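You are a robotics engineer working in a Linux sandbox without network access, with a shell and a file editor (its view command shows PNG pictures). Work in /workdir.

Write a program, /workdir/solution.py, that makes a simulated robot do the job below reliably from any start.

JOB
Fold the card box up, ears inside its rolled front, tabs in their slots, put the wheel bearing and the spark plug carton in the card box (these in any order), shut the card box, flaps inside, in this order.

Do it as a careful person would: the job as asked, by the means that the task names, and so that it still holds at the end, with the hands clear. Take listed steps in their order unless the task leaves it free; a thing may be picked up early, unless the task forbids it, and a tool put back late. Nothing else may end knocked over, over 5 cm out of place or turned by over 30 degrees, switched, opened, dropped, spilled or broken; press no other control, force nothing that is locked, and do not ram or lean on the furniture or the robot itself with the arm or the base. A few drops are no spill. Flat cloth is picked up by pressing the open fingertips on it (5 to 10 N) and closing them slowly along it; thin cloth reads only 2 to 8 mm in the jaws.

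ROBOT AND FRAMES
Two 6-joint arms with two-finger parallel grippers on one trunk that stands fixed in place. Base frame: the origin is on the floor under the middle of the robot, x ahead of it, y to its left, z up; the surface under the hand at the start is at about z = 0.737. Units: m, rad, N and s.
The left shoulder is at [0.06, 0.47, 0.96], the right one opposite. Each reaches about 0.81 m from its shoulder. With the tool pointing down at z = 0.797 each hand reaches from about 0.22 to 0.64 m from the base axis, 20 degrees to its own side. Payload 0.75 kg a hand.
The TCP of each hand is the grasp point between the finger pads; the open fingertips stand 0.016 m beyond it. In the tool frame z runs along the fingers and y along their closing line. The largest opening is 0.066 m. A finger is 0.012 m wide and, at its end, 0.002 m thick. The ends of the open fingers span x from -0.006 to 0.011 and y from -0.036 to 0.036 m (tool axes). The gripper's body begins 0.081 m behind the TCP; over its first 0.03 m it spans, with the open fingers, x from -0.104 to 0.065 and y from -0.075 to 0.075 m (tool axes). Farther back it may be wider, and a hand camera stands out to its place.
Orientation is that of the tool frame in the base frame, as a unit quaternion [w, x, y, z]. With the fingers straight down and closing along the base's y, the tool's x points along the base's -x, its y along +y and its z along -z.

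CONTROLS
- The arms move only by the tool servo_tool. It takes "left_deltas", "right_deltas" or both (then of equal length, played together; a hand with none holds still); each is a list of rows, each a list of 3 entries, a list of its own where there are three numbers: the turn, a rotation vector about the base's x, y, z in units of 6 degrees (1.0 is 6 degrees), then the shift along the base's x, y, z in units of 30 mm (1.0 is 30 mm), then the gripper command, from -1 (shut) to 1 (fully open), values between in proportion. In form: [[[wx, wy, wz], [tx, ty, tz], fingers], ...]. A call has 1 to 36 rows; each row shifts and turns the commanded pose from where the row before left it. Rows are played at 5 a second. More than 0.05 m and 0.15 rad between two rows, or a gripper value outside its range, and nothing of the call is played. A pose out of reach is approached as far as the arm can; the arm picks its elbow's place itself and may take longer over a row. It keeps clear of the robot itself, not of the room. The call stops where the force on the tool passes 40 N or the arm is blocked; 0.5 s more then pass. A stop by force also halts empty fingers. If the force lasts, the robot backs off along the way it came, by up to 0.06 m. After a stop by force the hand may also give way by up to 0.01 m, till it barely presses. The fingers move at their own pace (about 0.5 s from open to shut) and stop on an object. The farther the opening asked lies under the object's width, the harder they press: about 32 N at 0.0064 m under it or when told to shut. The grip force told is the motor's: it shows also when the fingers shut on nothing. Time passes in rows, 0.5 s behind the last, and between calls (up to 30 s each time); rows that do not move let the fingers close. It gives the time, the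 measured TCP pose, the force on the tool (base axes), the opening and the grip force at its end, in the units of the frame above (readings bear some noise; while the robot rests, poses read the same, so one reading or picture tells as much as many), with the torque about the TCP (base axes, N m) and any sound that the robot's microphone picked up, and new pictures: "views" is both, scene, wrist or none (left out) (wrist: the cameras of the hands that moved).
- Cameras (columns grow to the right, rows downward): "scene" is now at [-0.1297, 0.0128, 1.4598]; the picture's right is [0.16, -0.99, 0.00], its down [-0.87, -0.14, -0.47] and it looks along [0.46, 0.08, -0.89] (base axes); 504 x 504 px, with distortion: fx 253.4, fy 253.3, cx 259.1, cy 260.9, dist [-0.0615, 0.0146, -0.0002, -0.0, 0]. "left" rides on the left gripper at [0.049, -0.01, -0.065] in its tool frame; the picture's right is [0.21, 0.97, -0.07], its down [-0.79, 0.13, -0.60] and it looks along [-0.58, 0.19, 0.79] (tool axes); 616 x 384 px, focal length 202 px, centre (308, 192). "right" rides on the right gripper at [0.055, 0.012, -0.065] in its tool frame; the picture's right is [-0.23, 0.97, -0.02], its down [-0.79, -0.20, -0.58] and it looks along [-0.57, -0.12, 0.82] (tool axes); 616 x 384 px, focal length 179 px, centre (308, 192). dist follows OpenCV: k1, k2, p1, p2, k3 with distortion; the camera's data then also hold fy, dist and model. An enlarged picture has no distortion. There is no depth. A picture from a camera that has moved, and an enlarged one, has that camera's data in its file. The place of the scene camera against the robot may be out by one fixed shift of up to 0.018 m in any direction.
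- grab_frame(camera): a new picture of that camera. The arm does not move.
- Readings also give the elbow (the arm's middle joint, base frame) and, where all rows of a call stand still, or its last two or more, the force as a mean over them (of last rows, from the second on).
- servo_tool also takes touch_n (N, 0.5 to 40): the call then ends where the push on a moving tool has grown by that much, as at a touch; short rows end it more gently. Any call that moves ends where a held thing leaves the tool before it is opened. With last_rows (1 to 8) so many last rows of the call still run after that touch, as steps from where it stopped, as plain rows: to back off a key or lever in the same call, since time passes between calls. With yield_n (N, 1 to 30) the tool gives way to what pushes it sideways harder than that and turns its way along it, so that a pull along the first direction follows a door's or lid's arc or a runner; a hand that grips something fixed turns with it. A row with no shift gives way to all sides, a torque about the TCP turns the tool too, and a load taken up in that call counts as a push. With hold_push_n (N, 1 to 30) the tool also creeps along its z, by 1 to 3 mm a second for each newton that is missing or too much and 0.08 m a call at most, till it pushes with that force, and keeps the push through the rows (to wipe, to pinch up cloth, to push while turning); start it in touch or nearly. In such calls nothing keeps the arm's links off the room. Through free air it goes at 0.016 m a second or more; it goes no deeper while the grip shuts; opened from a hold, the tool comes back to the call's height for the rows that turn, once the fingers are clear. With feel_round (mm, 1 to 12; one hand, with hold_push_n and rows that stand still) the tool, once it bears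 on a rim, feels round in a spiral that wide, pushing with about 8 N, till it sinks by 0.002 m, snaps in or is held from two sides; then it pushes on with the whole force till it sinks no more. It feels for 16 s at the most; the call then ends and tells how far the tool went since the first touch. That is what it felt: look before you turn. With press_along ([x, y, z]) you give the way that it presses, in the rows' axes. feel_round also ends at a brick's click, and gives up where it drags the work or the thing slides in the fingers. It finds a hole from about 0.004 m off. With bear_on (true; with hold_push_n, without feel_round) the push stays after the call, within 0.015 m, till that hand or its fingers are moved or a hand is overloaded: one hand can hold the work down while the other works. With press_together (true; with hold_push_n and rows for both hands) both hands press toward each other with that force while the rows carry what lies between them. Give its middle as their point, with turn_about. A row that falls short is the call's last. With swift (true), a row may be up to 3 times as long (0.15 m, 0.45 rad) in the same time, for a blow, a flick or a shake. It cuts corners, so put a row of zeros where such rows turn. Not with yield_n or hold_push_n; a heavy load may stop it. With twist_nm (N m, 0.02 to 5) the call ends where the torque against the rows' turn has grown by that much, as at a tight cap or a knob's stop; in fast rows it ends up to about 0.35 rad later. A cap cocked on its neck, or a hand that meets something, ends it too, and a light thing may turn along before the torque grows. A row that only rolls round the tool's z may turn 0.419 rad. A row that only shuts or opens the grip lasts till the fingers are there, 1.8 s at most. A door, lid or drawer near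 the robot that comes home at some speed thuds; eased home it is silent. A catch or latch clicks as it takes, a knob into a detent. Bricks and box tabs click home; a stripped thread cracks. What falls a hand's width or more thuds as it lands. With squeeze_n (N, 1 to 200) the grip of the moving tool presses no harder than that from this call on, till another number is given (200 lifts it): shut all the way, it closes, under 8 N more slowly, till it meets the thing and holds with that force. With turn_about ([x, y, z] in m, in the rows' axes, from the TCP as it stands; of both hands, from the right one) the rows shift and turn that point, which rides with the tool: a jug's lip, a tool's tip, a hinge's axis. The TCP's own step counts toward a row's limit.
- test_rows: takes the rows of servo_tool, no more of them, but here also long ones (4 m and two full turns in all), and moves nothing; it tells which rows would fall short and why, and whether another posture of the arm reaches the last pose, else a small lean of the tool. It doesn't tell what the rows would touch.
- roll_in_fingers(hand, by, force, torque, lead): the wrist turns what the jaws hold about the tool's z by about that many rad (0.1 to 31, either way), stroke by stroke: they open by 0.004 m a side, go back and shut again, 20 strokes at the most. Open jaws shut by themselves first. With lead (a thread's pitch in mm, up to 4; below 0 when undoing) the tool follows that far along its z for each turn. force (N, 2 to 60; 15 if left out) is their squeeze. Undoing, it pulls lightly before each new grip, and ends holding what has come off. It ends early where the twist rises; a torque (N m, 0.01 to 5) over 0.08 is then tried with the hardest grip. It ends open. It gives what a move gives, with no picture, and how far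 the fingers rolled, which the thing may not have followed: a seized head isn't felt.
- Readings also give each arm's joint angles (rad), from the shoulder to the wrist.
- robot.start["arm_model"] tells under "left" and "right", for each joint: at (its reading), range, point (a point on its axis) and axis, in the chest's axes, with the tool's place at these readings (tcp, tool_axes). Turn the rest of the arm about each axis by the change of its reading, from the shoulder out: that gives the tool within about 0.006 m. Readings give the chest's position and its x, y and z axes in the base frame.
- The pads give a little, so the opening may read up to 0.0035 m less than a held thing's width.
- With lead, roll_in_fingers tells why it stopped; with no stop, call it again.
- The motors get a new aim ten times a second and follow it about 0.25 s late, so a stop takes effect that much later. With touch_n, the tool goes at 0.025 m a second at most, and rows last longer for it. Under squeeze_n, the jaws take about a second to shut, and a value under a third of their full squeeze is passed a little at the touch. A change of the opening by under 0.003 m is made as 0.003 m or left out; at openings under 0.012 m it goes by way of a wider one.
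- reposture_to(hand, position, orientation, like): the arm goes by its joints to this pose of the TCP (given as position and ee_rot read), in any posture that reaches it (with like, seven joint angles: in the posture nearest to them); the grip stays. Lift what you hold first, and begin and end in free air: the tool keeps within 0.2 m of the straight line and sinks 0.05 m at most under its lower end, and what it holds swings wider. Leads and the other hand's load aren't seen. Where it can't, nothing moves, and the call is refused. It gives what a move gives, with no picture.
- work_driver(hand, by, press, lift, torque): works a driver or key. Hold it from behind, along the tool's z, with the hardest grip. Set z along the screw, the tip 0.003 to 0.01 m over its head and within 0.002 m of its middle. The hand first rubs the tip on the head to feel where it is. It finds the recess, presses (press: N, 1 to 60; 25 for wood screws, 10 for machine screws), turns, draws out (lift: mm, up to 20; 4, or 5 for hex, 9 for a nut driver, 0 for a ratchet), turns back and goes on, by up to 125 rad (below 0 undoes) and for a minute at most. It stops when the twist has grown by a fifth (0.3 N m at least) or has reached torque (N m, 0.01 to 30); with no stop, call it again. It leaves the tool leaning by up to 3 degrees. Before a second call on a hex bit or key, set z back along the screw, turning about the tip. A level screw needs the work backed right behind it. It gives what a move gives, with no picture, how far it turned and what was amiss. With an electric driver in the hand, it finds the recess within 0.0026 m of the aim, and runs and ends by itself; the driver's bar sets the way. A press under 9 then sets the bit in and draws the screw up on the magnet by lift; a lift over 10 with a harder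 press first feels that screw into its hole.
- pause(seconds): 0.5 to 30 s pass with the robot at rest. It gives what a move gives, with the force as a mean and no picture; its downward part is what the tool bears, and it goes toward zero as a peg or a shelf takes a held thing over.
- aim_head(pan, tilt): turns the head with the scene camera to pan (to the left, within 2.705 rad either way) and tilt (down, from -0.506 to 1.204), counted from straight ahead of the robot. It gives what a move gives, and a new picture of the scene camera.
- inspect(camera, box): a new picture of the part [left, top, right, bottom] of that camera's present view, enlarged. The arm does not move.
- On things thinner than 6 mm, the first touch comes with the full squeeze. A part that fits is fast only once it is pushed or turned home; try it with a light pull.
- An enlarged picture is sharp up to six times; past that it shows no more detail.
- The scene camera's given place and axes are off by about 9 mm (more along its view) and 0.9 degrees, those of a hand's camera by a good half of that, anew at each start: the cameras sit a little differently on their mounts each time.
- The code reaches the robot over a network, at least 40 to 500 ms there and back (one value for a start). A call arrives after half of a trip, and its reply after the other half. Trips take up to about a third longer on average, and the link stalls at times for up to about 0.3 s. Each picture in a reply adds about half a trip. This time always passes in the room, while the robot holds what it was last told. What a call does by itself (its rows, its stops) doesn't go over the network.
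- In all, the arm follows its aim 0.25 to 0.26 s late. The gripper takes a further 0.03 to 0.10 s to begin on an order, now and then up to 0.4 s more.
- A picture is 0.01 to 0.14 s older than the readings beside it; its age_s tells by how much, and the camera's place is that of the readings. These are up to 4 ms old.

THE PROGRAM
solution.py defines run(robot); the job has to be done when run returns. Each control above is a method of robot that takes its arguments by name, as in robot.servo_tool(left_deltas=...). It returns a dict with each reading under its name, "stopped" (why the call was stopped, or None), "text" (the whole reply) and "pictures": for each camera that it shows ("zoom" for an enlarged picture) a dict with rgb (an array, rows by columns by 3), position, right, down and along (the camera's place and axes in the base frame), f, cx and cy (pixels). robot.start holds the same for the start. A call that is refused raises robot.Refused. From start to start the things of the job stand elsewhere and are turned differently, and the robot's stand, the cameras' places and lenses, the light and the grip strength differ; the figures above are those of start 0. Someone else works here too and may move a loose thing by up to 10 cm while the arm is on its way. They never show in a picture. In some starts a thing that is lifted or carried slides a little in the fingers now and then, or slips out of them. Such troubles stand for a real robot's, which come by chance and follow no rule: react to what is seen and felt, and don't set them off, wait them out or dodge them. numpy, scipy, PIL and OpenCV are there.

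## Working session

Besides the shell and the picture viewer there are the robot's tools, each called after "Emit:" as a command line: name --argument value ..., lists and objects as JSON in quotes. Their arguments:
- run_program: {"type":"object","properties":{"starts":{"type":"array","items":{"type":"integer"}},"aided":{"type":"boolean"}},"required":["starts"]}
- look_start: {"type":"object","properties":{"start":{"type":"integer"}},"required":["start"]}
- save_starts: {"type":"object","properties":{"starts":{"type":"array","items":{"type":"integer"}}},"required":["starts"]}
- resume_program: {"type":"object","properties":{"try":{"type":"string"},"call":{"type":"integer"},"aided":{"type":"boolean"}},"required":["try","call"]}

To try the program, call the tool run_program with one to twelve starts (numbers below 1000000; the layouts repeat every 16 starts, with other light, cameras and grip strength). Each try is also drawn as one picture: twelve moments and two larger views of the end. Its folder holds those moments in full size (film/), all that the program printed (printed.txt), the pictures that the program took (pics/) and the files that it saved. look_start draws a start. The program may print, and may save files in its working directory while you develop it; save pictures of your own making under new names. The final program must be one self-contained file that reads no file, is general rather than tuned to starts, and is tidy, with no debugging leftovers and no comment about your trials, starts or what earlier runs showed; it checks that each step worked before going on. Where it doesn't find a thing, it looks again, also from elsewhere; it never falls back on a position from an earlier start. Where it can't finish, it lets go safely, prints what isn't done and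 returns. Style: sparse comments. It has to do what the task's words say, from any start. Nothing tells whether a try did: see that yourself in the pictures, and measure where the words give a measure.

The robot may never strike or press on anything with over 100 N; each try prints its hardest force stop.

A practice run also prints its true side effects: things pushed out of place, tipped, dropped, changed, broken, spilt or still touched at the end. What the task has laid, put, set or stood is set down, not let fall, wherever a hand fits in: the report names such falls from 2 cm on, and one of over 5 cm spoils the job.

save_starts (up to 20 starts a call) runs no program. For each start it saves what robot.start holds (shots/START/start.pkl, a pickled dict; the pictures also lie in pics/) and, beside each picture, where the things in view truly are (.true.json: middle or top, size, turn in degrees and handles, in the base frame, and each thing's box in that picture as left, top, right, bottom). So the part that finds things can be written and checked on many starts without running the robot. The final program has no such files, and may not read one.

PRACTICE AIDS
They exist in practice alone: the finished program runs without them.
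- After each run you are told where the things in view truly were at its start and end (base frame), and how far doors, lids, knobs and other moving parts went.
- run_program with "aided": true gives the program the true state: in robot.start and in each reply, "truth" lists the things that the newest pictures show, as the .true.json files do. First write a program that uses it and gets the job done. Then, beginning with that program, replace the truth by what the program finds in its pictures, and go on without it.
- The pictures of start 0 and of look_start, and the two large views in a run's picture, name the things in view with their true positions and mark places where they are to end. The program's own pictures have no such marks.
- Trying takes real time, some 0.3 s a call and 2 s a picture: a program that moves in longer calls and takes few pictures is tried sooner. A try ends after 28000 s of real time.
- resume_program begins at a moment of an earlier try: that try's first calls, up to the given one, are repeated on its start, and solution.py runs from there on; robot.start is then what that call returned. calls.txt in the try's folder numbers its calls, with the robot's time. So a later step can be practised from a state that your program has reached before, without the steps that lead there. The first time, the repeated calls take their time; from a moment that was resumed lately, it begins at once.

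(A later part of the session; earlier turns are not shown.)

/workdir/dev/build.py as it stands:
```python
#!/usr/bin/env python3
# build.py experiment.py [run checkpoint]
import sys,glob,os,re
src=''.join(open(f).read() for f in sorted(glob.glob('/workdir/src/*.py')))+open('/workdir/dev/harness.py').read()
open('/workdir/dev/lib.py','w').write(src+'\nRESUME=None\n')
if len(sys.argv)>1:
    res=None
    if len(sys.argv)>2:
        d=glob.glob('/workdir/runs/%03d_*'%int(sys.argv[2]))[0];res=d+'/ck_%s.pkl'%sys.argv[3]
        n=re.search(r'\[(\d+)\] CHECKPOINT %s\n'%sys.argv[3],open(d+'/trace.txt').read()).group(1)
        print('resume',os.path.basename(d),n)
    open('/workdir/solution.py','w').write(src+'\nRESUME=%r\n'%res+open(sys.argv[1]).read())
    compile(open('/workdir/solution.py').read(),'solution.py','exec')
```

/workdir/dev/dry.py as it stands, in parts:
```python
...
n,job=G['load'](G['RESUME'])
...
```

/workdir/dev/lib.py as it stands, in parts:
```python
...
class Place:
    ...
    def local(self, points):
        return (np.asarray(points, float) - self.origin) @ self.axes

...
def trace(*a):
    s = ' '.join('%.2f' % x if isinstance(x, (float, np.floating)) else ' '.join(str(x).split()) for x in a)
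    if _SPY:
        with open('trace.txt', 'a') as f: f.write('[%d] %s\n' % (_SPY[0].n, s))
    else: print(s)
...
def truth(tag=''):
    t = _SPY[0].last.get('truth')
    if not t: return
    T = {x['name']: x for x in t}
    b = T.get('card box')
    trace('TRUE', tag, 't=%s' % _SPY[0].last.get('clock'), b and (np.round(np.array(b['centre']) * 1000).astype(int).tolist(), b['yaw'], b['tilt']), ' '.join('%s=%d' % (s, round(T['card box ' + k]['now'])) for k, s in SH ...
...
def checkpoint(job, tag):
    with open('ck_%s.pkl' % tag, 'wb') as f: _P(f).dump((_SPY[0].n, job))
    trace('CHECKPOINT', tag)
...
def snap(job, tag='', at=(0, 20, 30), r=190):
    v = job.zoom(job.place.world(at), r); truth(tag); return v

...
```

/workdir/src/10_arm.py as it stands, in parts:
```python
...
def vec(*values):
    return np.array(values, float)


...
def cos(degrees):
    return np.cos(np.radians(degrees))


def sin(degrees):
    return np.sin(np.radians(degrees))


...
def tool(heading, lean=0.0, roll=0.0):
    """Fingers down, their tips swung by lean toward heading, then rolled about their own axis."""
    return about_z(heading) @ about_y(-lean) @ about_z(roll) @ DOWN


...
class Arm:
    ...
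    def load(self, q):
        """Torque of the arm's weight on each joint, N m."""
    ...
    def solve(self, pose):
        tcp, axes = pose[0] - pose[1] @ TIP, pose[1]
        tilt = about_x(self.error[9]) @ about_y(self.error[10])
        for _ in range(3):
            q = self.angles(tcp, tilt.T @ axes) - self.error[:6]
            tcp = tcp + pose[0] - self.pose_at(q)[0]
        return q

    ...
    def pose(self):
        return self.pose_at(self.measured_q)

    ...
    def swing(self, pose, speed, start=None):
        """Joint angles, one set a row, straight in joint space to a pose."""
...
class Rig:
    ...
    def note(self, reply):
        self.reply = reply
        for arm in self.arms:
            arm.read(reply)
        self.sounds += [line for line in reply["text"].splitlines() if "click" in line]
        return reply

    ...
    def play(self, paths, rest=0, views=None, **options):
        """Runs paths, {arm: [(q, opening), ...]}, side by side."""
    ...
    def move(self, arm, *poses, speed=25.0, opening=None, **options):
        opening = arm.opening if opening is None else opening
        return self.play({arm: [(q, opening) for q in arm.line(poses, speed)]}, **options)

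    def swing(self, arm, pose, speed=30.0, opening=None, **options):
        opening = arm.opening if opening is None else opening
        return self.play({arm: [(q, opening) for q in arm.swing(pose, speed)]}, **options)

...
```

View /workdir/start0/pics/000_scene.png

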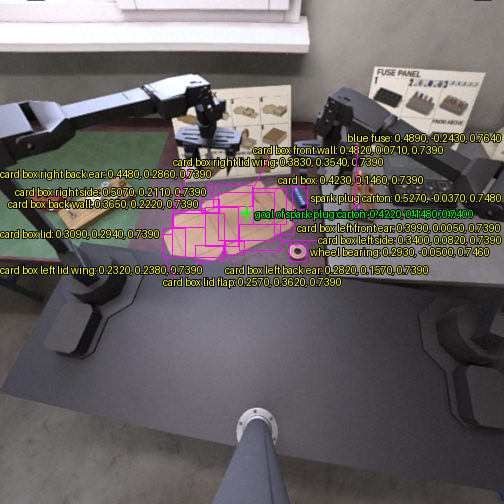

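```bash
cd /workdir && ./t && ls runs runs/011_start12 runs/011_start12/pics && python3 -c "
import json
d=json.load(open([f for f in __import__('glob').glob('shots/12/**/*scene.true.json',recursive=True)][0]))
for x in (d if isinstance(d,list) else d.get('things',d)): print(x)
"
```

```text
/workdir/runs/011_start12 04_12:34
[27] AT  l [ 1.8 29.4 6.1] err [ 1.8 -0.6 -0.9] w 0.0
[28] AT  l [ 2.3 29.7 5.6] err [ 0.5 0.2 -0.5] w 0.0
[28] [7.0, -4.4, 15.7]
[28] TRUE  t=78.9 ([394, 90, 749], -7.0, 0)  ?IW,FL
[28] CHECKPOINT hold
[31] z [-100. -138.7 -1.6]
[32] c [ -98.4 -127.9 -1.5]
[32] TRUE  t=87.9 ([394, 90, 749], -7.0, 0)  ?nW,FL
[33] AT 5 r [ -98.5 -127.7 2.1] err [-0.1 -0.1 -1.5] w 0.0
[33] [ -98.5 -127.7 2.1] [2.8, 3.7, -7.7]
[33] TRUE  t=89.4 ([394, 90, 749], -7.0, 0) nFE=4 ?nW,FL
[34] AT 10 r [ -98.5 -127.2 6.1] err [-0.1 -0.2 -2.7] w 0.0
[34] [ -98.5 -127.2 6.1] [-0.7, -4.6, -7.8]
[34] TRUE  t=90.8 ([394, 90, 749], -7.0, 0) nFE=8 ?nW,FL
[35] AT 15 r [ -98.6 -126.1 11.1] err [-0.2 -0.3 -2.8] w 0.0
[35] [ -98.6 -126.1 11.1] [-1.8, -6.0, -7.0]
[35] TRUE  t=92.2 ([394, 90, 749], -7.0, 0) nFE=12 ?nW,FL
[36] AT 20 r [ -98.6 -124.6 16.7] err [-0.2 -0.3 -2.2] w 0.0
[36] [ -98.6 -124.6 16.7] [-0.4, -5.5, -6.3]
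[36] TRUE  t=93.6 ([394, 90, 749], -7.0, 0) nFE=18 ?nW,FL
[37] AT 30 r [ -98.4 -116.9 29. ] err [0. 3. 0.7] w 0.0
[37] [ -98.4 -116.9 29. ] [-1.4, -2.5, -7.3]
[37] TRUE  t=95.5 ([394, 90, 749], -7.0, 0) nFE=4 ?nW,FL
[38] AT 40 r [ -98.7 -112.3 36. ] err [-0.3 1.5 -1. ] w 0.0
[38] [ -98.7 -112.3 36. ] [-0.8, -2.0, -7.3]
[38] TRUE  t=97.2 ([394, 90, 749], -7.0, 0) nFE=4 ?nW,FL
[39] TRUE released t=99.4 ([394, 90, 749], -7.0, 0) nFE=4 ?nW,FL
[40] TRUE  t=103.2 ([394, 90, 749], -7.0, 0) nFE=4 ?nW,FL
[44] z [ 99.8 -138.2 -0.6]
[45] c [ 102. -126.5 -0.5]
[45] TRUE  t=112.5 ([394, 90, 749], -7.0, 0) nFE=4 ?nW,FL
[46] AT 5 r [102.7 -97.9 17.1] err [ 0.7 1.3 -0.1] w 61.2
[46] [ 102.7 -125. 4.4] [5.8, 3.1, -6.5]
[46] TRUE  t=114.0 ([394, 90, 749], -7.0, 0) nFE=4 fFE=5 ?nW,FL
[47] AT 10 r [102. -95.8 24. ] err [-0.1 2.7 1.8] w 60.4
[47] [ 102. -123. 11.3] [-0.9, -0.4, -6.1]
[47] TRUE  t=115.4 ([394, 91, 749], -7.0, 0) nFE=4 ?nW,FL
[48] AT 15 r [101. -94.3 29. ] err [-1. 3.1 1.8] w 60.4
[48] [ 101. -121.5 16.3] [-2.3, -2.2, -5.7]
[48] TRUE  t=116.8 ([394, 91, 749], -7.0, 0) nFE=4 ?nW,FL
[49] AT 20 r [100.7 -92.4 32.6] err [-1.3 3.4 0.5] w 60.4
[49] [ 100.7 -119.6 19.9] [-0.3, -1.3, -6.7]
[49] TRUE  t=118.2 ([394, 91, 749], -7.0, 0) nFE=4 ?nW,FL
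[50] AT 30 r [100.3 -88.3 40.2] err [-1.7 3.2 -1.1] w 60.4
[50] [ 100.3 -115.5 27.5] [-0.9, -1.6, -6.5]
[50] TRUE  t=120.0 ([394, 91, 749], -7.0, 0) nFE=4 ?nW,FL
[51] TRUE released t=122.0 ([394, 91, 749], -7.0, 0) nFE=4 ?nW,FL
[52] TRUE  t=125.7 ([394, 91, 749], -7.0, 0) nFE=4 ?nW,FL
[53] TRUE end t=127.1 ([394, 91, 749], -7.0, 0) nFE=4 ?nW,FL
runs:
002_start1
003_start12
004_start4
005_start4
006_start4
007_start12
008_start12
009_start12
010_start12
011_start12

runs/011_start12:
calls.txt
ck_hold.pkl
film
film.png
log.pkl
pics
printed.txt
solution.py
trace.txt

runs/011_start12/pics:
038_zoom.json
038_zoom.png
047_scene.json
047_scene.png
063_scene.json
063_scene.png
{'name': 'card box', 'centre': [0.394, 0.09, 0.749], 'size': [0.163, 0.143, 0.003], 'yaw': -7.0, 'tilt': 0, 'foot_top_z': [0.748, 0.751], 'box': [227, 256, 266, 291]}
{'name': 'wheel bearing', 'centre': [0.288, -0.126, 0.756], 'size': [0.054, 0.052, 0.017], 'yaw': -68.0, 'tilt': 0, 'foot_top_z': [0.748, 0.765], 'box': [289, 291, 303, 304]}
{'name': 'card box inside', 'top': [0.395, 0.092, 0.751], 'size': [0.136, 0.106], 'yaw': -7.0}
{'name': 'spark plug carton', 'centre': [0.56, -0.132, 0.758], 'size': [0.084, 0.023, 0.021], 'yaw': -9.0, 'tilt': 0, 'foot_top_z': [0.748, 0.769], 'box': [291, 241, 299, 256]}
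{'name': 'card box left side', 'centre': [0.29, 0.104, 0.749], 'moves': 'turns', 'axis': [0.13, 0.99, 0.0], 'pivot': [0.314, 0.101, 0.749], 'now': -0.0, 'shut_open': [90.0, 0.0], 'box': [224, 284, 259, 300]}
{'name': 'card box left back ear', 'centre': [0.302, 0.198, 0.749], 'handles': [[0.314, 0.217, 0.749]], 'moves': 'turns', 'axis': [0.99, -0.13, 0.0], 'pivot': [0.298, 0.171, 0.749], 'now': 0.0, 'shut_open': [90.0, 0.0], 'box': [213, 282, 227, 293]}
{'name': 'card box back wall', 'centre': [0.407, 0.185, 0.749], 'moves': 'turns', 'axis': [0.99, -0.13, 0.0], 'pivot': [0.404, 0.161, 0.749], 'now': -0.0, 'shut_open': [90.0, 0.0], 'box': [217, 255, 237, 284]}
{'name': 'card box left front ear', 'centre': [0.277, 0.007, 0.749], 'handles': [[0.284, -0.017, 0.749]], 'moves': 'turns', 'axis': [-0.99, 0.13, 0.0], 'pivot': [0.28, 0.036, 0.749], 'now': -0.0, 'shut_open': [90.0, 0.0], 'box': [256, 291, 272, 303]}
{'name': 'card box front wall', 'centre': [0.382, -0.005, 0.749], 'moves': 'turns', 'axis': [-0.99, 0.13, 0.0], 'pivot': [0.385, 0.019, 0.749], 'now': -0.0, 'shut_open': [90.0, 0.0], 'box': [259, 262, 276, 294]}
{'name': 'card box wall top', 'centre': [0.379, -0.032, 0.749], 'moves': 'turns', 'axis': [-0.99, 0.13, 0.0], 'pivot': [0.379, -0.029, 0.749], 'now': -0.0, 'shut_open': [90.0, 0.0], 'box': [270, 264, 277, 293]}
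{'name': 'card box inner wall', 'centre': [0.375, -0.059, 0.749], 'handles': [[0.373, -0.074, 0.749]], 'moves': 'turns', 'axis': [-0.99, 0.13, 0.0], 'pivot': [0.378, -0.035, 0.749], 'now': 0.0, 'shut_open': [90.0, 0.0], 'box': [272, 264, 287, 295]}
{'name': 'card box right side', 'centre': [0.499, 0.076, 0.749], 'moves': 'turns', 'axis': [-0.13, -0.99, 0.0], 'pivot': [0.475, 0.08, 0.749], 'now': -0.0, 'shut_open': [90.0, 0.0], 'box': [238, 250, 268, 261]}
{'name': 'card box left lid wing', 'centre': [0.324, 0.29, 0.749], 'handles': [[0.312, 0.303, 0.749]], 'moves': 'turns', 'axis': [0.13, 0.99, 0.0], 'pivot': [0.342, 0.285, 0.749], 'now': 0.0, 'shut_open': [90.0, 0.0], 'box': [189, 276, 216, 287]}
{'name': 'card box lid', 'centre': [0.418, 0.275, 0.749], 'moves': 'turns', 'axis': [0.99, -0.13, 0.0], 'pivot': [0.41, 0.209, 0.749], 'now': -0.0, 'shut_open': [90.0, 0.0], 'box': [189, 250, 227, 282]}
{'name': 'card box right back ear', 'centre': [0.511, 0.171, 0.749], 'handles': [[0.51, 0.192, 0.749]], 'moves': 'turns', 'axis': [0.99, -0.13, 0.0], 'pivot': [0.509, 0.144, 0.749], 'now': 0.0, 'shut_open': [90.0, 0.0], 'box': [227, 248, 240, 256]}
{'name': 'card box right front ear', 'centre': [0.487, -0.02, 0.749], 'handles': [[0.479, -0.042, 0.749]], 'moves': 'turns', 'axis': [-0.99, 0.13, 0.0], 'pivot': [0.491, 0.009, 0.749], 'now': -0.0, 'shut_open': [90.0, 0.0], 'box': [266, 255, 279, 264]}
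```

```bash
cd /workdir && cat > exp/e3.py <<'EOF'
def main(robot, job):
    L,R=job.arms; P=job.place.pose;A=job.place.axes
    X,hinge,Ln=-100,-68,59
    def setup(tr,w):
        off=tr[:,1]*np.sign(tr[1,1])*w/2
        return (lambda y,z:P(vec(X,y,z)+off,tr)),(lambda:job.place.local(R.pose[0])-off)
    def lift(tr,w,force,tops,inn):
        PP,at=setup(tr,w)
        job.swing(R,PP(hinge-Ln-12,50),opening=w);job.move(R,PP(hinge-Ln-12,15),rest=1)
        job.move(R,PP(hinge-Ln-12,-4),speed=4);z=at()[2];trace('z',at())
        job.move(R,PP(hinge-Ln+inn,z-2),speed=2,views='scene');c=at();trace('c',c);truth()
        r=hinge-c[1];a0=0
        for top in tops:
            job.play({R:[(R.solve(PP(hinge-r*cos(a),z+r*sin(a))),w,A@vec(0,force*cos(a),-force*sin(a))) for a in np.arange(a0,top+1,2.5)]});a0=top;trace(top,at());truth()
        R.push=np.zeros(3)
        return PP,at
    PP,at=lift(tool(90,15,-90),0,4,(18,),1)
    job.note(job.robot.pause(seconds=10));truth()
    job.move(R,PP(hinge-Ln-12,at()[2]),speed=4);truth('released')
    PP,at=lift(tool(90,40,-90),40,2,(15,30,45),4)
    def arc(a0,a1,r=50):
        job.move(R,*[PP(hinge-r*cos(a)-2*sin(a),r*sin(a)-2*cos(a)) for a in np.linspace(a0,a1,int(abs(a1-a0)/8)+2)],speed=10)
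    arc(45,45)
    checkpoint(job,'under')
    a=45
    for top,hold in ((45,0),(45,20),(90,0),(90,0),(90,20),(120,0),(150,0),(150,20)):
        arc(a,top);truth('top %d'%top)
        if hold: job.note(job.robot.pause(seconds=hold))
        a=5;arc(top,a);truth('back')
    job.note(job.robot.pause(seconds=30));truth()
    snap(job)
EOF
python3 dev/build.py exp/e3.py 11 hold && python3 dev/dry.py
```

```text
resume 011_start12 28
dry done, 83 s
```

Emit:
resume_program --try "011_start12" --call 28 --aided true

```text
start 12: the program ran to its end; ended at 267 s after 36 calls; force stops 0; side effects: parts box is still touched; picture: runs/012_start12/film.png
truly, at the start (base frame, m): card box middle [0.394, 0.09, 0.749], turned -7.0 degrees; wheel bearing middle [0.288, -0.126, 0.756], turned -68.0 degrees; card box inside top [0.395, 0.092, 0.751], turned -7.0 degrees; spark plug carton middle [0.56, -0.132, 0.758], turned -9.0 degrees; card box left side middle [0.29, 0.104, 0.749], turned to -0.0 degrees (shut 90.0, open 0.0); card box left back ear middle [0.302, 0.198, 0.749], turned to 0.0 degrees (shut 90.0, open 0.0); card box back wall middle [0.407, 0.185, 0.749], turned to -0.0 degrees (shut 90.0, open 0.0); card box left front ear middle [0.277, 0.007, 0.749], turned to -0.0 degrees (shut 90.0, open 0.0); card box front wall middle [0.382, -0.005, 0.749], turned to -0.0 degrees (shut 90.0, open 0.0); card box wall top middle [0.379, -0.032, 0.749], turned to -0.0 degrees (shut 90.0, open 0.0); card box inner wall middle [0.375, -0.059, 0.749], turned to 0.0 degrees (shut 90.0, open 0.0); card box right side middle [0.499, 0.076, 0.749], turned to -0.0 degrees (shut 90.0, open 0.0); card box left lid wing middle [0.324, 0.29, 0.749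], turned to 0.0 degrees (shut 90.0, open 0.0); card box lid middle [0.418, 0.275, 0.749], turned to -0.0 degrees (shut 90.0, open 0.0); card box right back ear middle [0.511, 0.171, 0.749], turned to 0.0 degrees (shut 90.0, open 0.0); card box right front ear middle [0.487, -0.02, 0.749], turned to -0.0 degrees (shut 90.0, open 0.0)
truly, at the end (base frame, m): card box middle [0.394, 0.09, 0.749], turned -7.0 degrees; wheel bearing middle [0.288, -0.126, 0.756], turned -68.0 degrees; card box inside top [0.394, 0.092, 0.751], turned -7.0 degrees; spark plug carton middle [0.56, -0.132, 0.758], turned -9.0 degrees; card box left front ear middle [0.281, 0.036, 0.779], turned to 89.5 degrees (shut 90.0, open 0.0); card box back wall middle [0.406, 0.185, 0.749], turned to 0.0 degrees (shut 90.0, open 0.0); card box wall top middle [0.378, -0.032, 0.749], turned to -0.0 degrees (shut 90.0, open 0.0); card box front wall middle [0.382, -0.005, 0.749], turned to -0.0 degrees (shut 90.0, open 0.0); card box inner wall middle [0.375, -0.059, 0.749], turned to 0.0 degrees (shut 90.0, open 0.0); card box right side middle [0.499, 0.077, 0.749], turned to 0.0 degrees (shut 90.0, open 0.0); card box left side middle [0.289, 0.104, 0.749], turned to 0.0 degrees (shut 90.0, open 0.0); card box right back ear middle [0.511, 0.171, 0.749], turned to 0.0 degrees (shut 90.0, open 0.0); card box left back ear middle [0.302, 0.198, 0.749], turned to 0.0 degrees (shut 90.0, open 0.0); card box lid middle [0.418, 0.275, 0.749], turned to -0.0 degrees (shut 90.0, open 0.0); card box right front ear middle [0.486, -0.02, 0.749], turned to -0.0 degrees (shut 90.0, open 0.0); card box right lid wing middle [0.513, 0.266, 0.749], turned to 0.0 degrees (shut 90.0, open 0.0)
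truly, parts that move: card box left side turns from 90 (shut) to 0 (open) degrees: -0 at the start, -0 to 0.4 on the way, 0 at the end; card box left back ear turns from 90 (shut) to 0 (open) degrees: 0 at the start, 0 to 0 on the way, 0 at the end; card box back wall turns from 90 (shut) to 0 (open) degrees: -0 at the start, -0 to -0 on the way, 0 at the end; card box left front ear turns from 90 (shut) to 0 (open) degrees: -0 at the start, -0 to 149.5 on the way, 89.5 at the end; card box front wall turns from 90 (shut) to 0 (open) degrees: -0 at the start, -0 to -0 on the way, -0 at the end; card box wall top turns from 90 (shut) to 0 (open) degrees: -0 at the start, -0 to -0 on the way, -0 at the end; card box inner wall turns from 90 (shut) to 0 (open) degrees: 0 at the start, 0 to 0 on the way, 0 at the end; card box right side turns from 90 (shut) to 0 (open) degrees: -0 at the start, -0 to -0 on the way, 0 at the end
```

```bash
cd /workdir && ./t
```

```text
/workdir/runs/012_start12 04_12:40
[31] z [ -99.2 -138.7 -1.6]
[32] c [ -98. -127.9 -1.5]
[32] TRUE  t=87.9 ([394, 90, 749], -7.0, 0)  ?fBE,FL
[33] 18 [ -98.2 -125. 16.5]
[33] TRUE  t=90.5 ([394, 90, 749], -7.0, 0) nFE=18 ?fBE,FL
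[34] TRUE  t=101.2 ([394, 90, 749], -7.0, 0) nFE=5 ?fBE,FL
[35] TRUE released t=102.9 ([394, 90, 749], -7.0, 0) nFE=5 ?fBE,FL
[38] z [ -99.5 -136.2 0.2]
[39] c [ -97.4 -122.7 0. ]
[39] TRUE  t=111.1 ([394, 90, 749], -7.0, 0) nFE=5 ?fBE,FL
[40] 15 [ -99.6 -119.4 13.9]
[40] TRUE  t=113.4 ([394, 90, 749], -7.0, 0) nFE=19 ?fBE,FL
[41] 30 [ -98.7 -114.2 26.5]
[41] TRUE  t=115.6 ([394, 90, 749], -7.0, 0) nFE=32 ?fBE,FL
[42] 45 [ -99.5 -106.7 37.4]
[42] TRUE  t=117.8 ([394, 90, 749], -7.0, 0) nFE=45 ?fBE,FL
[43] CHECKPOINT under
[44] TRUE top 45 t=120.2 ([394, 90, 749], -7.0, 0) nFE=46 ?fBE,FL
[45] TRUE back t=122.4 ([394, 90, 749], -7.0, 0) nFE=22 ?fBE,FL
[46] TRUE top 45 t=124.6 ([394, 90, 749], -7.0, 0) nFE=43 ?fBE,FL
[48] TRUE back t=147.6 ([394, 90, 749], -7.0, 0) nFE=22 ?fBE,FL
[49] TRUE top 90 t=150.9 ([394, 90, 749], -7.0, 0) nFE=87 ?fBE,FL
[50] TRUE back t=154.0 ([394, 90, 749], -7.0, 0) nFE=43 ?fBE,FL
[51] TRUE top 90 t=157.2 ([394, 90, 749], -7.0, 0) nFE=88 ?fBE,FL
[52] TRUE back t=160.6 ([394, 90, 749], -7.0, 0) nFE=45 ?fBE,FL
[53] TRUE top 90 t=164.0 ([394, 90, 749], -7.0, 0) nFE=89 ?fBE,FL
[55] TRUE back t=188.0 ([394, 90, 749], -7.0, 0) nFE=51 ?fBE,FL
[56] TRUE top 120 t=192.0 ([394, 90, 749], -7.0, 0) nFE=118 ?fBE,FL
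[57] TRUE back t=196.0 ([394, 90, 749], -7.0, 0) nFE=51 ?fBE,FL
[58] TRUE top 150 t=200.8 ([394, 90, 749], -7.0, 0) nFE=148 ?fBE,FL
[59] TRUE back t=205.6 ([394, 90, 749], -7.0, 0) nFE=52 ?fBE,FL
[60] TRUE top 150 t=210.4 ([394, 90, 749], -7.0, 0) nFE=149 ?fBE,FL
[62] TRUE back t=236.0 ([394, 90, 749], -7.0, 0) nFE=90 ?fBE,FL
[63] TRUE  t=266.8 ([394, 90, 749], -7.0, 0) nFE=90 ?fBE,FL
[64] TRUE  t=None ([394, 90, 749], -7.0, 0) nFE=90 ?nW,FL
[64] TRUE end t=None ([394, 90, 749], -7.0, 0) nFE=90 ?nW,FL
```

```bash
cd /workdir && cat > exp/e4.py <<'EOF'
def main(robot, job):
    L,R=job.arms; P=job.place.pose;A=job.place.axes
    X,hinge,Ln=-100,-68,59
    tr=tool(90,40,-90)
    PP=lambda y,z:P(vec(X,y,z),tr)
    job.move(R,PP(hinge-62,10),opening=0,speed=6,rest=2);truth()
    def arc(a0,a1,r=50,s=1,speed=10):
        job.move(R,*[PP(hinge-r*cos(a)-s*4*sin(a),r*sin(a)-s*4*cos(a)) for a in np.linspace(a0,a1,int(abs(a1-a0)/8)+2)],speed=speed)
    a=12
    for top,hold in ((70,0),(90,0),(110,0),(130,0),(130,3),(130,20),(150,0),(150,20),(170,0),(170,20),(180,0),(180,20)):
        arc(a,top);truth('top %d %d'%(top,hold))
        if hold: job.note(job.robot.pause(seconds=hold))
        a=25;arc(top,a);truth('back')
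    job.note(job.robot.pause(seconds=30));truth()
    snap(job)
EOF
python3 dev/build.py exp/e4.py 12 under && python3 dev/dry.py
```

```text
resume 012_start12 43
dry done, 99 s
```

Emit:
resume_program --try "012_start12" --call 43 --aided true

```text
start 12: the program ran to its end; ended at 123 s after 1 calls; force stops 0; side effects: parts box is still touched; picture: runs/013_start12/film.png
truly, at the start (base frame, m): card box middle [0.394, 0.09, 0.749], turned -7.0 degrees; wheel bearing middle [0.288, -0.126, 0.756], turned -68.0 degrees; card box inside top [0.395, 0.092, 0.751], turned -7.0 degrees; spark plug carton middle [0.56, -0.132, 0.758], turned -9.0 degrees; card box left side middle [0.29, 0.104, 0.749], turned to -0.0 degrees (shut 90.0, open 0.0); card box left back ear middle [0.302, 0.198, 0.749], turned to 0.0 degrees (shut 90.0, open 0.0); card box back wall middle [0.407, 0.185, 0.749], turned to -0.0 degrees (shut 90.0, open 0.0); card box left front ear middle [0.277, 0.007, 0.749], turned to -0.0 degrees (shut 90.0, open 0.0); card box front wall middle [0.382, -0.005, 0.749], turned to -0.0 degrees (shut 90.0, open 0.0); card box wall top middle [0.379, -0.032, 0.749], turned to -0.0 degrees (shut 90.0, open 0.0); card box inner wall middle [0.375, -0.059, 0.749], turned to 0.0 degrees (shut 90.0, open 0.0); card box right side middle [0.499, 0.076, 0.749], turned to -0.0 degrees (shut 90.0, open 0.0); card box left lid wing middle [0.324, 0.29, 0.749], turned to 0.0 degrees (shut 90.0, open 0.0); card box lid middle [0.418, 0.275, 0.749], turned to -0.0 degrees (shut 90.0, open 0.0); card box right back ear middle [0.511, 0.171, 0.749], turned to 0.0 degrees (shut 90.0, open 0.0); card box right front ear middle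 [0.487, -0.02, 0.749], turned to -0.0 degrees (shut 90.0, open 0.0)
truly, at the end (base frame, m): card box middle [0.393, 0.088, 0.749], turned -7.0 degrees; wheel bearing middle [0.288, -0.126, 0.756], turned -68.0 degrees; card box inside top [0.393, 0.09, 0.751], turned -7.0 degrees; spark plug carton middle [0.56, -0.132, 0.758], turned -9.0 degrees; card box left front ear middle [0.276, 0.006, 0.76], turned to 20.9 degrees (shut 90.0, open 0.0); card box back wall middle [0.404, 0.183, 0.749], turned to 0.0 degrees (shut 90.0, open 0.0); card box inner wall middle [0.375, -0.061, 0.749], turned to -0.0 degrees (shut 90.0, open 0.0); card box wall top middle [0.378, -0.034, 0.749], turned to -0.0 degrees (shut 90.0, open 0.0); card box front wall middle [0.381, -0.007, 0.749], turned to 0.0 degrees (shut 90.0, open 0.0); card box right side middle [0.498, 0.075, 0.749], turned to 0.0 degrees (shut 90.0, open 0.0); card box left side middle [0.288, 0.101, 0.749], turned to 0.0 degrees (shut 90.0, open 0.0); card box right back ear middle [0.509, 0.17, 0.749], turned to 0.0 degrees (shut 90.0, open 0.0); card box left back ear middle [0.299, 0.195, 0.749], turned to 0.1 degrees (shut 90.0, open 0.0); card box lid middle [0.415, 0.273, 0.749], turned to -0.0 degrees (shut 90.0, open 0.0); card box right front ear middle [0.486, -0.021, 0.749], turned to 0.0 degrees (shut 90.0, open 0.0); card box right lid wing middle [0.51, 0.264, 0.749], turned to 0.0 degrees (shut 90.0, open 0.0)
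truly, parts that move: card box left side turns from 90 (shut) to 0 (open) degrees: -0 at the start, -0 to 0.4 on the way, 0 at the end; card box left back ear turns from 90 (shut) to 0 (open) degrees: 0 at the start, 0 to 0.1 on the way, 0.1 at the end; card box back wall turns from 90 (shut) to 0 (open) degrees: -0 at the start, -0 to -0 on the way, 0 at the end; card box left front ear turns from 90 (shut) to 0 (open) degrees: -0 at the start, -0 to 45.9 on the way, 20.9 at the end; card box front wall turns from 90 (shut) to 0 (open) degrees: -0 at the start, -0 to -0 on the way, 0 at the end; card box wall top turns from 90 (shut) to 0 (open) degrees: -0 at the start, -0 to -0 on the way, -0 at the end; card box inner wall turns from 90 (shut) to 0 (open) degrees: 0 at the start, 0 to 0 on the way, -0 at the end; card box right side turns from 90 (shut) to 0 (open) degrees: -0 at the start, -0 to -0 on the way, 0 at the end
```

```bash
cd /workdir && ./t | cut -c1-90
```

```text
/workdir/runs/013_start12 04_12:42
[44] TEXT ['stopped in row 12 (right hand): the held thing left the tool; the commanded po
[44] EXC Traceback (most recent call last): File "solution.py", line 588, in run main(spy,
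[44] TRUE end t=122.7 ([393, 88, 749], -7.0, 0) nFE=21 ?nW,FL
```

```bash
cd /workdir && ./t | head -2; sed -i 's/job.move(R,PP(hinge-62,10),opening=0,speed=6,rest=2);truth()/job.move(R,PP(hinge-52,30),PP(hinge-85,30),speed=6);job.grip(R,0);job.move(R,PP(hinge-70,8),speed=6,rest=2);truth()/' exp/e4.py; python3 dev/build.py exp/e4.py 12 under
```

```text
/workdir/runs/013_start12 04_12:42
[44] TEXT ['stopped in row 12 (right hand): the held thing left the tool; the commanded pose is now the measured one']
resume 012_start12 43
```

Emit:
resume_program --try "012_start12" --call 43 --aided true

```text
start 12: the program ran to its end; ended at 342 s after 34 calls; force stops 0; side effects: parts box is still touched; picture: runs/014_start12/film.png
truly, at the start (base frame, m): card box middle [0.394, 0.09, 0.749], turned -7.0 degrees; wheel bearing middle [0.288, -0.126, 0.756], turned -68.0 degrees; card box inside top [0.395, 0.092, 0.751], turned -7.0 degrees; spark plug carton middle [0.56, -0.132, 0.758], turned -9.0 degrees; card box left side middle [0.29, 0.104, 0.749], turned to -0.0 degrees (shut 90.0, open 0.0); card box left back ear middle [0.302, 0.198, 0.749], turned to 0.0 degrees (shut 90.0, open 0.0); card box back wall middle [0.407, 0.185, 0.749], turned to -0.0 degrees (shut 90.0, open 0.0); card box left front ear middle [0.277, 0.007, 0.749], turned to -0.0 degrees (shut 90.0, open 0.0); card box front wall middle [0.382, -0.005, 0.749], turned to -0.0 degrees (shut 90.0, open 0.0); card box wall top middle [0.379, -0.032, 0.749], turned to -0.0 degrees (shut 90.0, open 0.0); card box inner wall middle [0.375, -0.059, 0.749], turned to 0.0 degrees (shut 90.0, open 0.0); card box right side middle [0.499, 0.076, 0.749], turned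 to -0.0 degrees (shut 90.0, open 0.0); card box left lid wing middle [0.324, 0.29, 0.749], turned to 0.0 degrees (shut 90.0, open 0.0); card box lid middle [0.418, 0.275, 0.749], turned to -0.0 degrees (shut 90.0, open 0.0); card box right back ear middle [0.511, 0.171, 0.749], turned to 0.0 degrees (shut 90.0, open 0.0); card box right front ear middle [0.487, -0.02, 0.749], turned to -0.0 degrees (shut 90.0, open 0.0)
truly, at the end (base frame, m): card box middle [0.394, 0.09, 0.749], turned -8.0 degrees; wheel bearing middle [0.288, -0.126, 0.756], turned -68.0 degrees; card box inside top [0.394, 0.092, 0.751], turned -8.0 degrees; spark plug carton middle [0.56, -0.132, 0.758], turned -9.0 degrees; card box back wall middle [0.407, 0.185, 0.749], turned to 0.0 degrees (shut 90.0, open 0.0); card box left front ear middle [0.281, 0.044, 0.778], turned to 103.8 degrees (shut 90.0, open 0.0); card box wall top middle [0.378, -0.032, 0.749], turned to -0.0 degrees (shut 90.0, open 0.0); card box inner wall middle [0.374, -0.058, 0.749], turned to -0.0 degrees (shut 90.0, open 0.0); card box front wall middle [0.381, -0.005, 0.749], turned to 0.0 degrees (shut 90.0, open 0.0); card box right side middle [0.499, 0.077, 0.749], turned to 0.0 degrees (shut 90.0, open 0.0); card box left side middle [0.289, 0.104, 0.749], turned to 0.0 degrees (shut 90.0, open 0.0); card box right back ear middle [0.511, 0.171, 0.749], turned to 0.0 degrees (shut 90.0, open 0.0); card box left back ear middle [0.302, 0.199, 0.749], turned to 0.0 degrees (shut 90.0, open 0.0); card box lid middle [0.418, 0.275, 0.749], turned to -0.0 degrees (shut 90.0, open 0.0); card box right front ear middle [0.486, -0.02, 0.749], turned to 0.0 degrees (shut 90.0, open 0.0); card box right lid wing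 middle [0.513, 0.266, 0.749], turned to 0.0 degrees (shut 90.0, open 0.0)
truly, parts that move: card box left side turns from 90 (shut) to 0 (open) degrees: -0 at the start, -0 to 0.5 on the way, 0 at the end; card box left back ear turns from 90 (shut) to 0 (open) degrees: 0 at the start, 0 to 0 on the way, 0 at the end; card box back wall turns from 90 (shut) to 0 (open) degrees: -0 at the start, -0 to -0 on the way, 0 at the end; card box left front ear turns from 90 (shut) to 0 (open) degrees: -0 at the start, -0 to 172 on the way, 103.8 at the end; card box front wall turns from 90 (shut) to 0 (open) degrees: -0 at the start, -0 to -0 on the way, 0 at the end; card box wall top turns from 90 (shut) to 0 (open) degrees: -0 at the start, -0 to -0 on the way, -0 at the end; card box inner wall turns from 90 (shut) to 0 (open) degrees: 0 at the start, 0 to 0 on the way, -0 at the end; card box right side turns from 90 (shut) to 0 (open) degrees: -0 at the start, -0 to -0 on the way, 0 at the end
```

```bash
cd /workdir && ./t | cut -c1-90
```

```text
/workdir/runs/014_start12 04_12:48
[46] TRUE  t=126.0 ([394, 90, 749], -7.0, 0) nFE=21 ?nW,FL
[47] TRUE top 70 0 t=128.8 ([394, 90, 749], -7.0, 0) nFE=67 ?nW,FL
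[48] TRUE back t=131.0 ([394, 90, 749], -7.0, 0) nFE=32 ?nW,FL
[49] TRUE top 90 0 t=133.8 ([394, 90, 749], -7.0, 0) nFE=86 ?nW,FL
[50] TRUE back t=136.9 ([394, 90, 749], -7.0, 0) nFE=42 ?nW,FL
[51] TRUE top 110 0 t=140.2 ([394, 90, 749], -7.0, 0) nFE=105 ?nW,FL
[52] TRUE back t=143.3 ([394, 90, 749], -7.0, 0) nFE=53 ?nW,FL
[53] TRUE top 130 0 t=147.1 ([394, 90, 749], -7.0, 0) nFE=125 ?nW,FL
[54] TRUE back t=151.0 ([394, 90, 749], -7.0, 0) nFE=64 ?nW,FL
[55] TRUE top 130 3 t=154.7 ([394, 90, 749], -7.0, 0) nFE=126 ?nW,FL
[57] TRUE back t=162.4 ([394, 90, 749], -7.0, 0) nFE=72 ?nW,FL
[58] TRUE top 130 20 t=166.2 ([394, 90, 749], -7.0, 0) nFE=126 ?nW,FL
[60] TRUE back t=190.9 ([394, 90, 749], -7.0, 0) nFE=75 ?nW,FL
[61] TRUE top 150 0 t=195.1 ([394, 90, 749], -7.0, 0) nFE=146 ?nW,FL
[62] TRUE back t=199.3 ([394, 90, 749], -7.0, 0) nFE=80 ?nW,FL
[63] TRUE top 150 20 t=203.5 ([394, 90, 749], -7.0, 0) nFE=144 ?nW,FL
[65] TRUE back t=228.8 ([394, 90, 749], -8.0, 0) nFE=85 ?nW,FL
[66] TRUE top 170 0 t=233.6 ([394, 90, 749], -8.0, 0) nFE=164 ?nW,FL
[67] TRUE back t=238.6 ([394, 90, 749], -8.0, 0) nFE=91 ?nW,FL
[68] TRUE top 170 20 t=243.3 ([394, 90, 749], -8.0, 0) nFE=165 ?nW,FL
[70] TRUE back t=269.2 ([394, 90, 749], -8.0, 0) nFE=99 ?nW,FL
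[71] TRUE top 180 0 t=274.3 ([394, 90, 749], -8.0, 0) nFE=172 ?nW,FL
[72] TRUE back t=279.5 ([394, 90, 749], -8.0, 0) nFE=101 ?nW,FL
[73] TRUE top 180 20 t=284.5 ([394, 90, 749], -8.0, 0) nFE=172 ?nW,FL
[75] TRUE back t=310.3 ([394, 90, 749], -8.0, 0) nFE=104 ?nW,FL
[76] TRUE  t=341.1 ([394, 90, 749], -8.0, 0) nFE=104 ?nW,FL
[77] TRUE  t=None ([394, 90, 749], -8.0, 0) nFE=104 ?nW,FL
[77] TRUE end t=None ([394, 90, 749], -8.0, 0) nFE=104 ?nW,FL
```

```bash
cd /workdir && cat dev/rect0.py; ls v; ls shots/0 shots/0/pics
```

```text
import pickle,numpy as np,cv2
from PIL import Image
L=pickle.load(open('runs/004_start4/log.pkl','rb'))
Z=[r for t,r in L if t=='blank']
for z in []: print(len(z.get('truth',[])),[t['name'][9:] for t in z.get('truth',[])])
print([(t,len(r.get('truth',[]))) for t,r in L][:24])
T={t['name']:t for z in Z for t in z['truth']}
a=np.array(T['card box lid flap']['centre'])-[0.453,-0.095,0.75];yaw=np.arctan2(-a[0],a[1]);print(np.degrees(yaw))
c=np.array([0.429,0.053,0.7515]);R=np.array([[np.cos(yaw),-np.sin(yaw),0],[np.sin(yaw),np.cos(yaw),0],[0,0,1]])
S=3
ys=np.arange(310,-190,-1/S);xs=np.arange(150,-150,-1/S)
X,Y=np.meshgrid(xs,ys,indexing='ij');P=np.stack([X,Y,0*X],-1)/1000@R.T+c
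acc=np.zeros(X.shape+(3,));w=np.zeros(X.shape)
for z in Z[1:]:
    p=z['pictures']['zoom'];d=P-p['position'];u=p['cx']+p['f']*(d@p['right'])/(d@p['along']);v=p['cy']+p['f']*(d@p['down'])/(d@p['along'])
    m=(u>1)&(u<502)&(v>1)&(v<502)
    acc+=cv2.remap(p['rgb'],(u-.5).astype('f4'),(v-.5).astype('f4'),cv2.INTER_CUBIC)*m[...,None];w+=m
im=(acc/np.maximum(w,1)[...,None]).astype('u1')
np.save('v/rect.npy',im)
for y in range(-180,310,20):
    cv2.line(im,(int((310-y)*S),0),(int((310-y)*S),12),(0,255,0));cv2.putText(im,str(y),(int((310-y)*S)-12,25),0,.4,(0,255,0))
for x in range(-140,150,20):
    cv2.line(im,(0,int((150-x)*S)),(12,int((150-x)*S)),(0,255,0));cv2.putText(im,str(x),(14,int((150-x)*S)+4),0,.4,(0,255,0))
Image.fromarray(im).save('v/a.png')
a.png
all0.png
all1.png
rect.npy
res.npy
shots/0:
pics
start.pkl

shots/0/pics:
000_left.json
000_left.png
000_left.true.json
000_right.json
000_right.png
000_right.true.json
000_scene.json
000_scene.png
000_scene.true.json
```

```bash
cd /workdir && cat > dev/top.py <<'EOF'
import pickle,numpy as np,cv2
from PIL import Image
ims=[]
for s in range(16):
    p=pickle.load(open(f'shots/{s}/start.pkl','rb'))['pictures']['scene']
    xs=np.arange(760,120,-3.);ys=np.arange(620,-520,-3.)
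    X,Y=np.meshgrid(xs,ys,indexing='ij');P=np.stack([X,Y,0*X+742],-1)/1000-p['position']
    l=P@np.column_stack([p['right'],p['down'],p['along']])
    K=np.array([[p['f'],0,p['cx']],[0,p.get('fy',p['f']),p['cy']],[0,0,1]])
    uv=cv2.projectPoints(l.reshape(-1,3),np.zeros(3),np.zeros(3),K,np.array(p.get('dist',[0]*5),float))[0].reshape(X.shape+(2,)).astype('f4')
    im=cv2.remap(np.asarray(p['rgb']),uv[...,0],uv[...,1],cv2.INTER_LINEAR)
    for x in range(200,760,100):
        for y in range(-500,620,100): cv2.circle(im,(int((620-y)/3),int((760-x)/3)),2 if y==0 else 1,(0,255,0),-1)
    cv2.putText(im,str(s),(3,208),0,.6,(255,255,0),2);ims.append(im)
Image.fromarray(np.vstack([np.hstack(ims[i:i+4]) for i in range(0,16,4)])).save('v/a.png')
EOF
python3 dev/top.py
```

```text
(no output)
```

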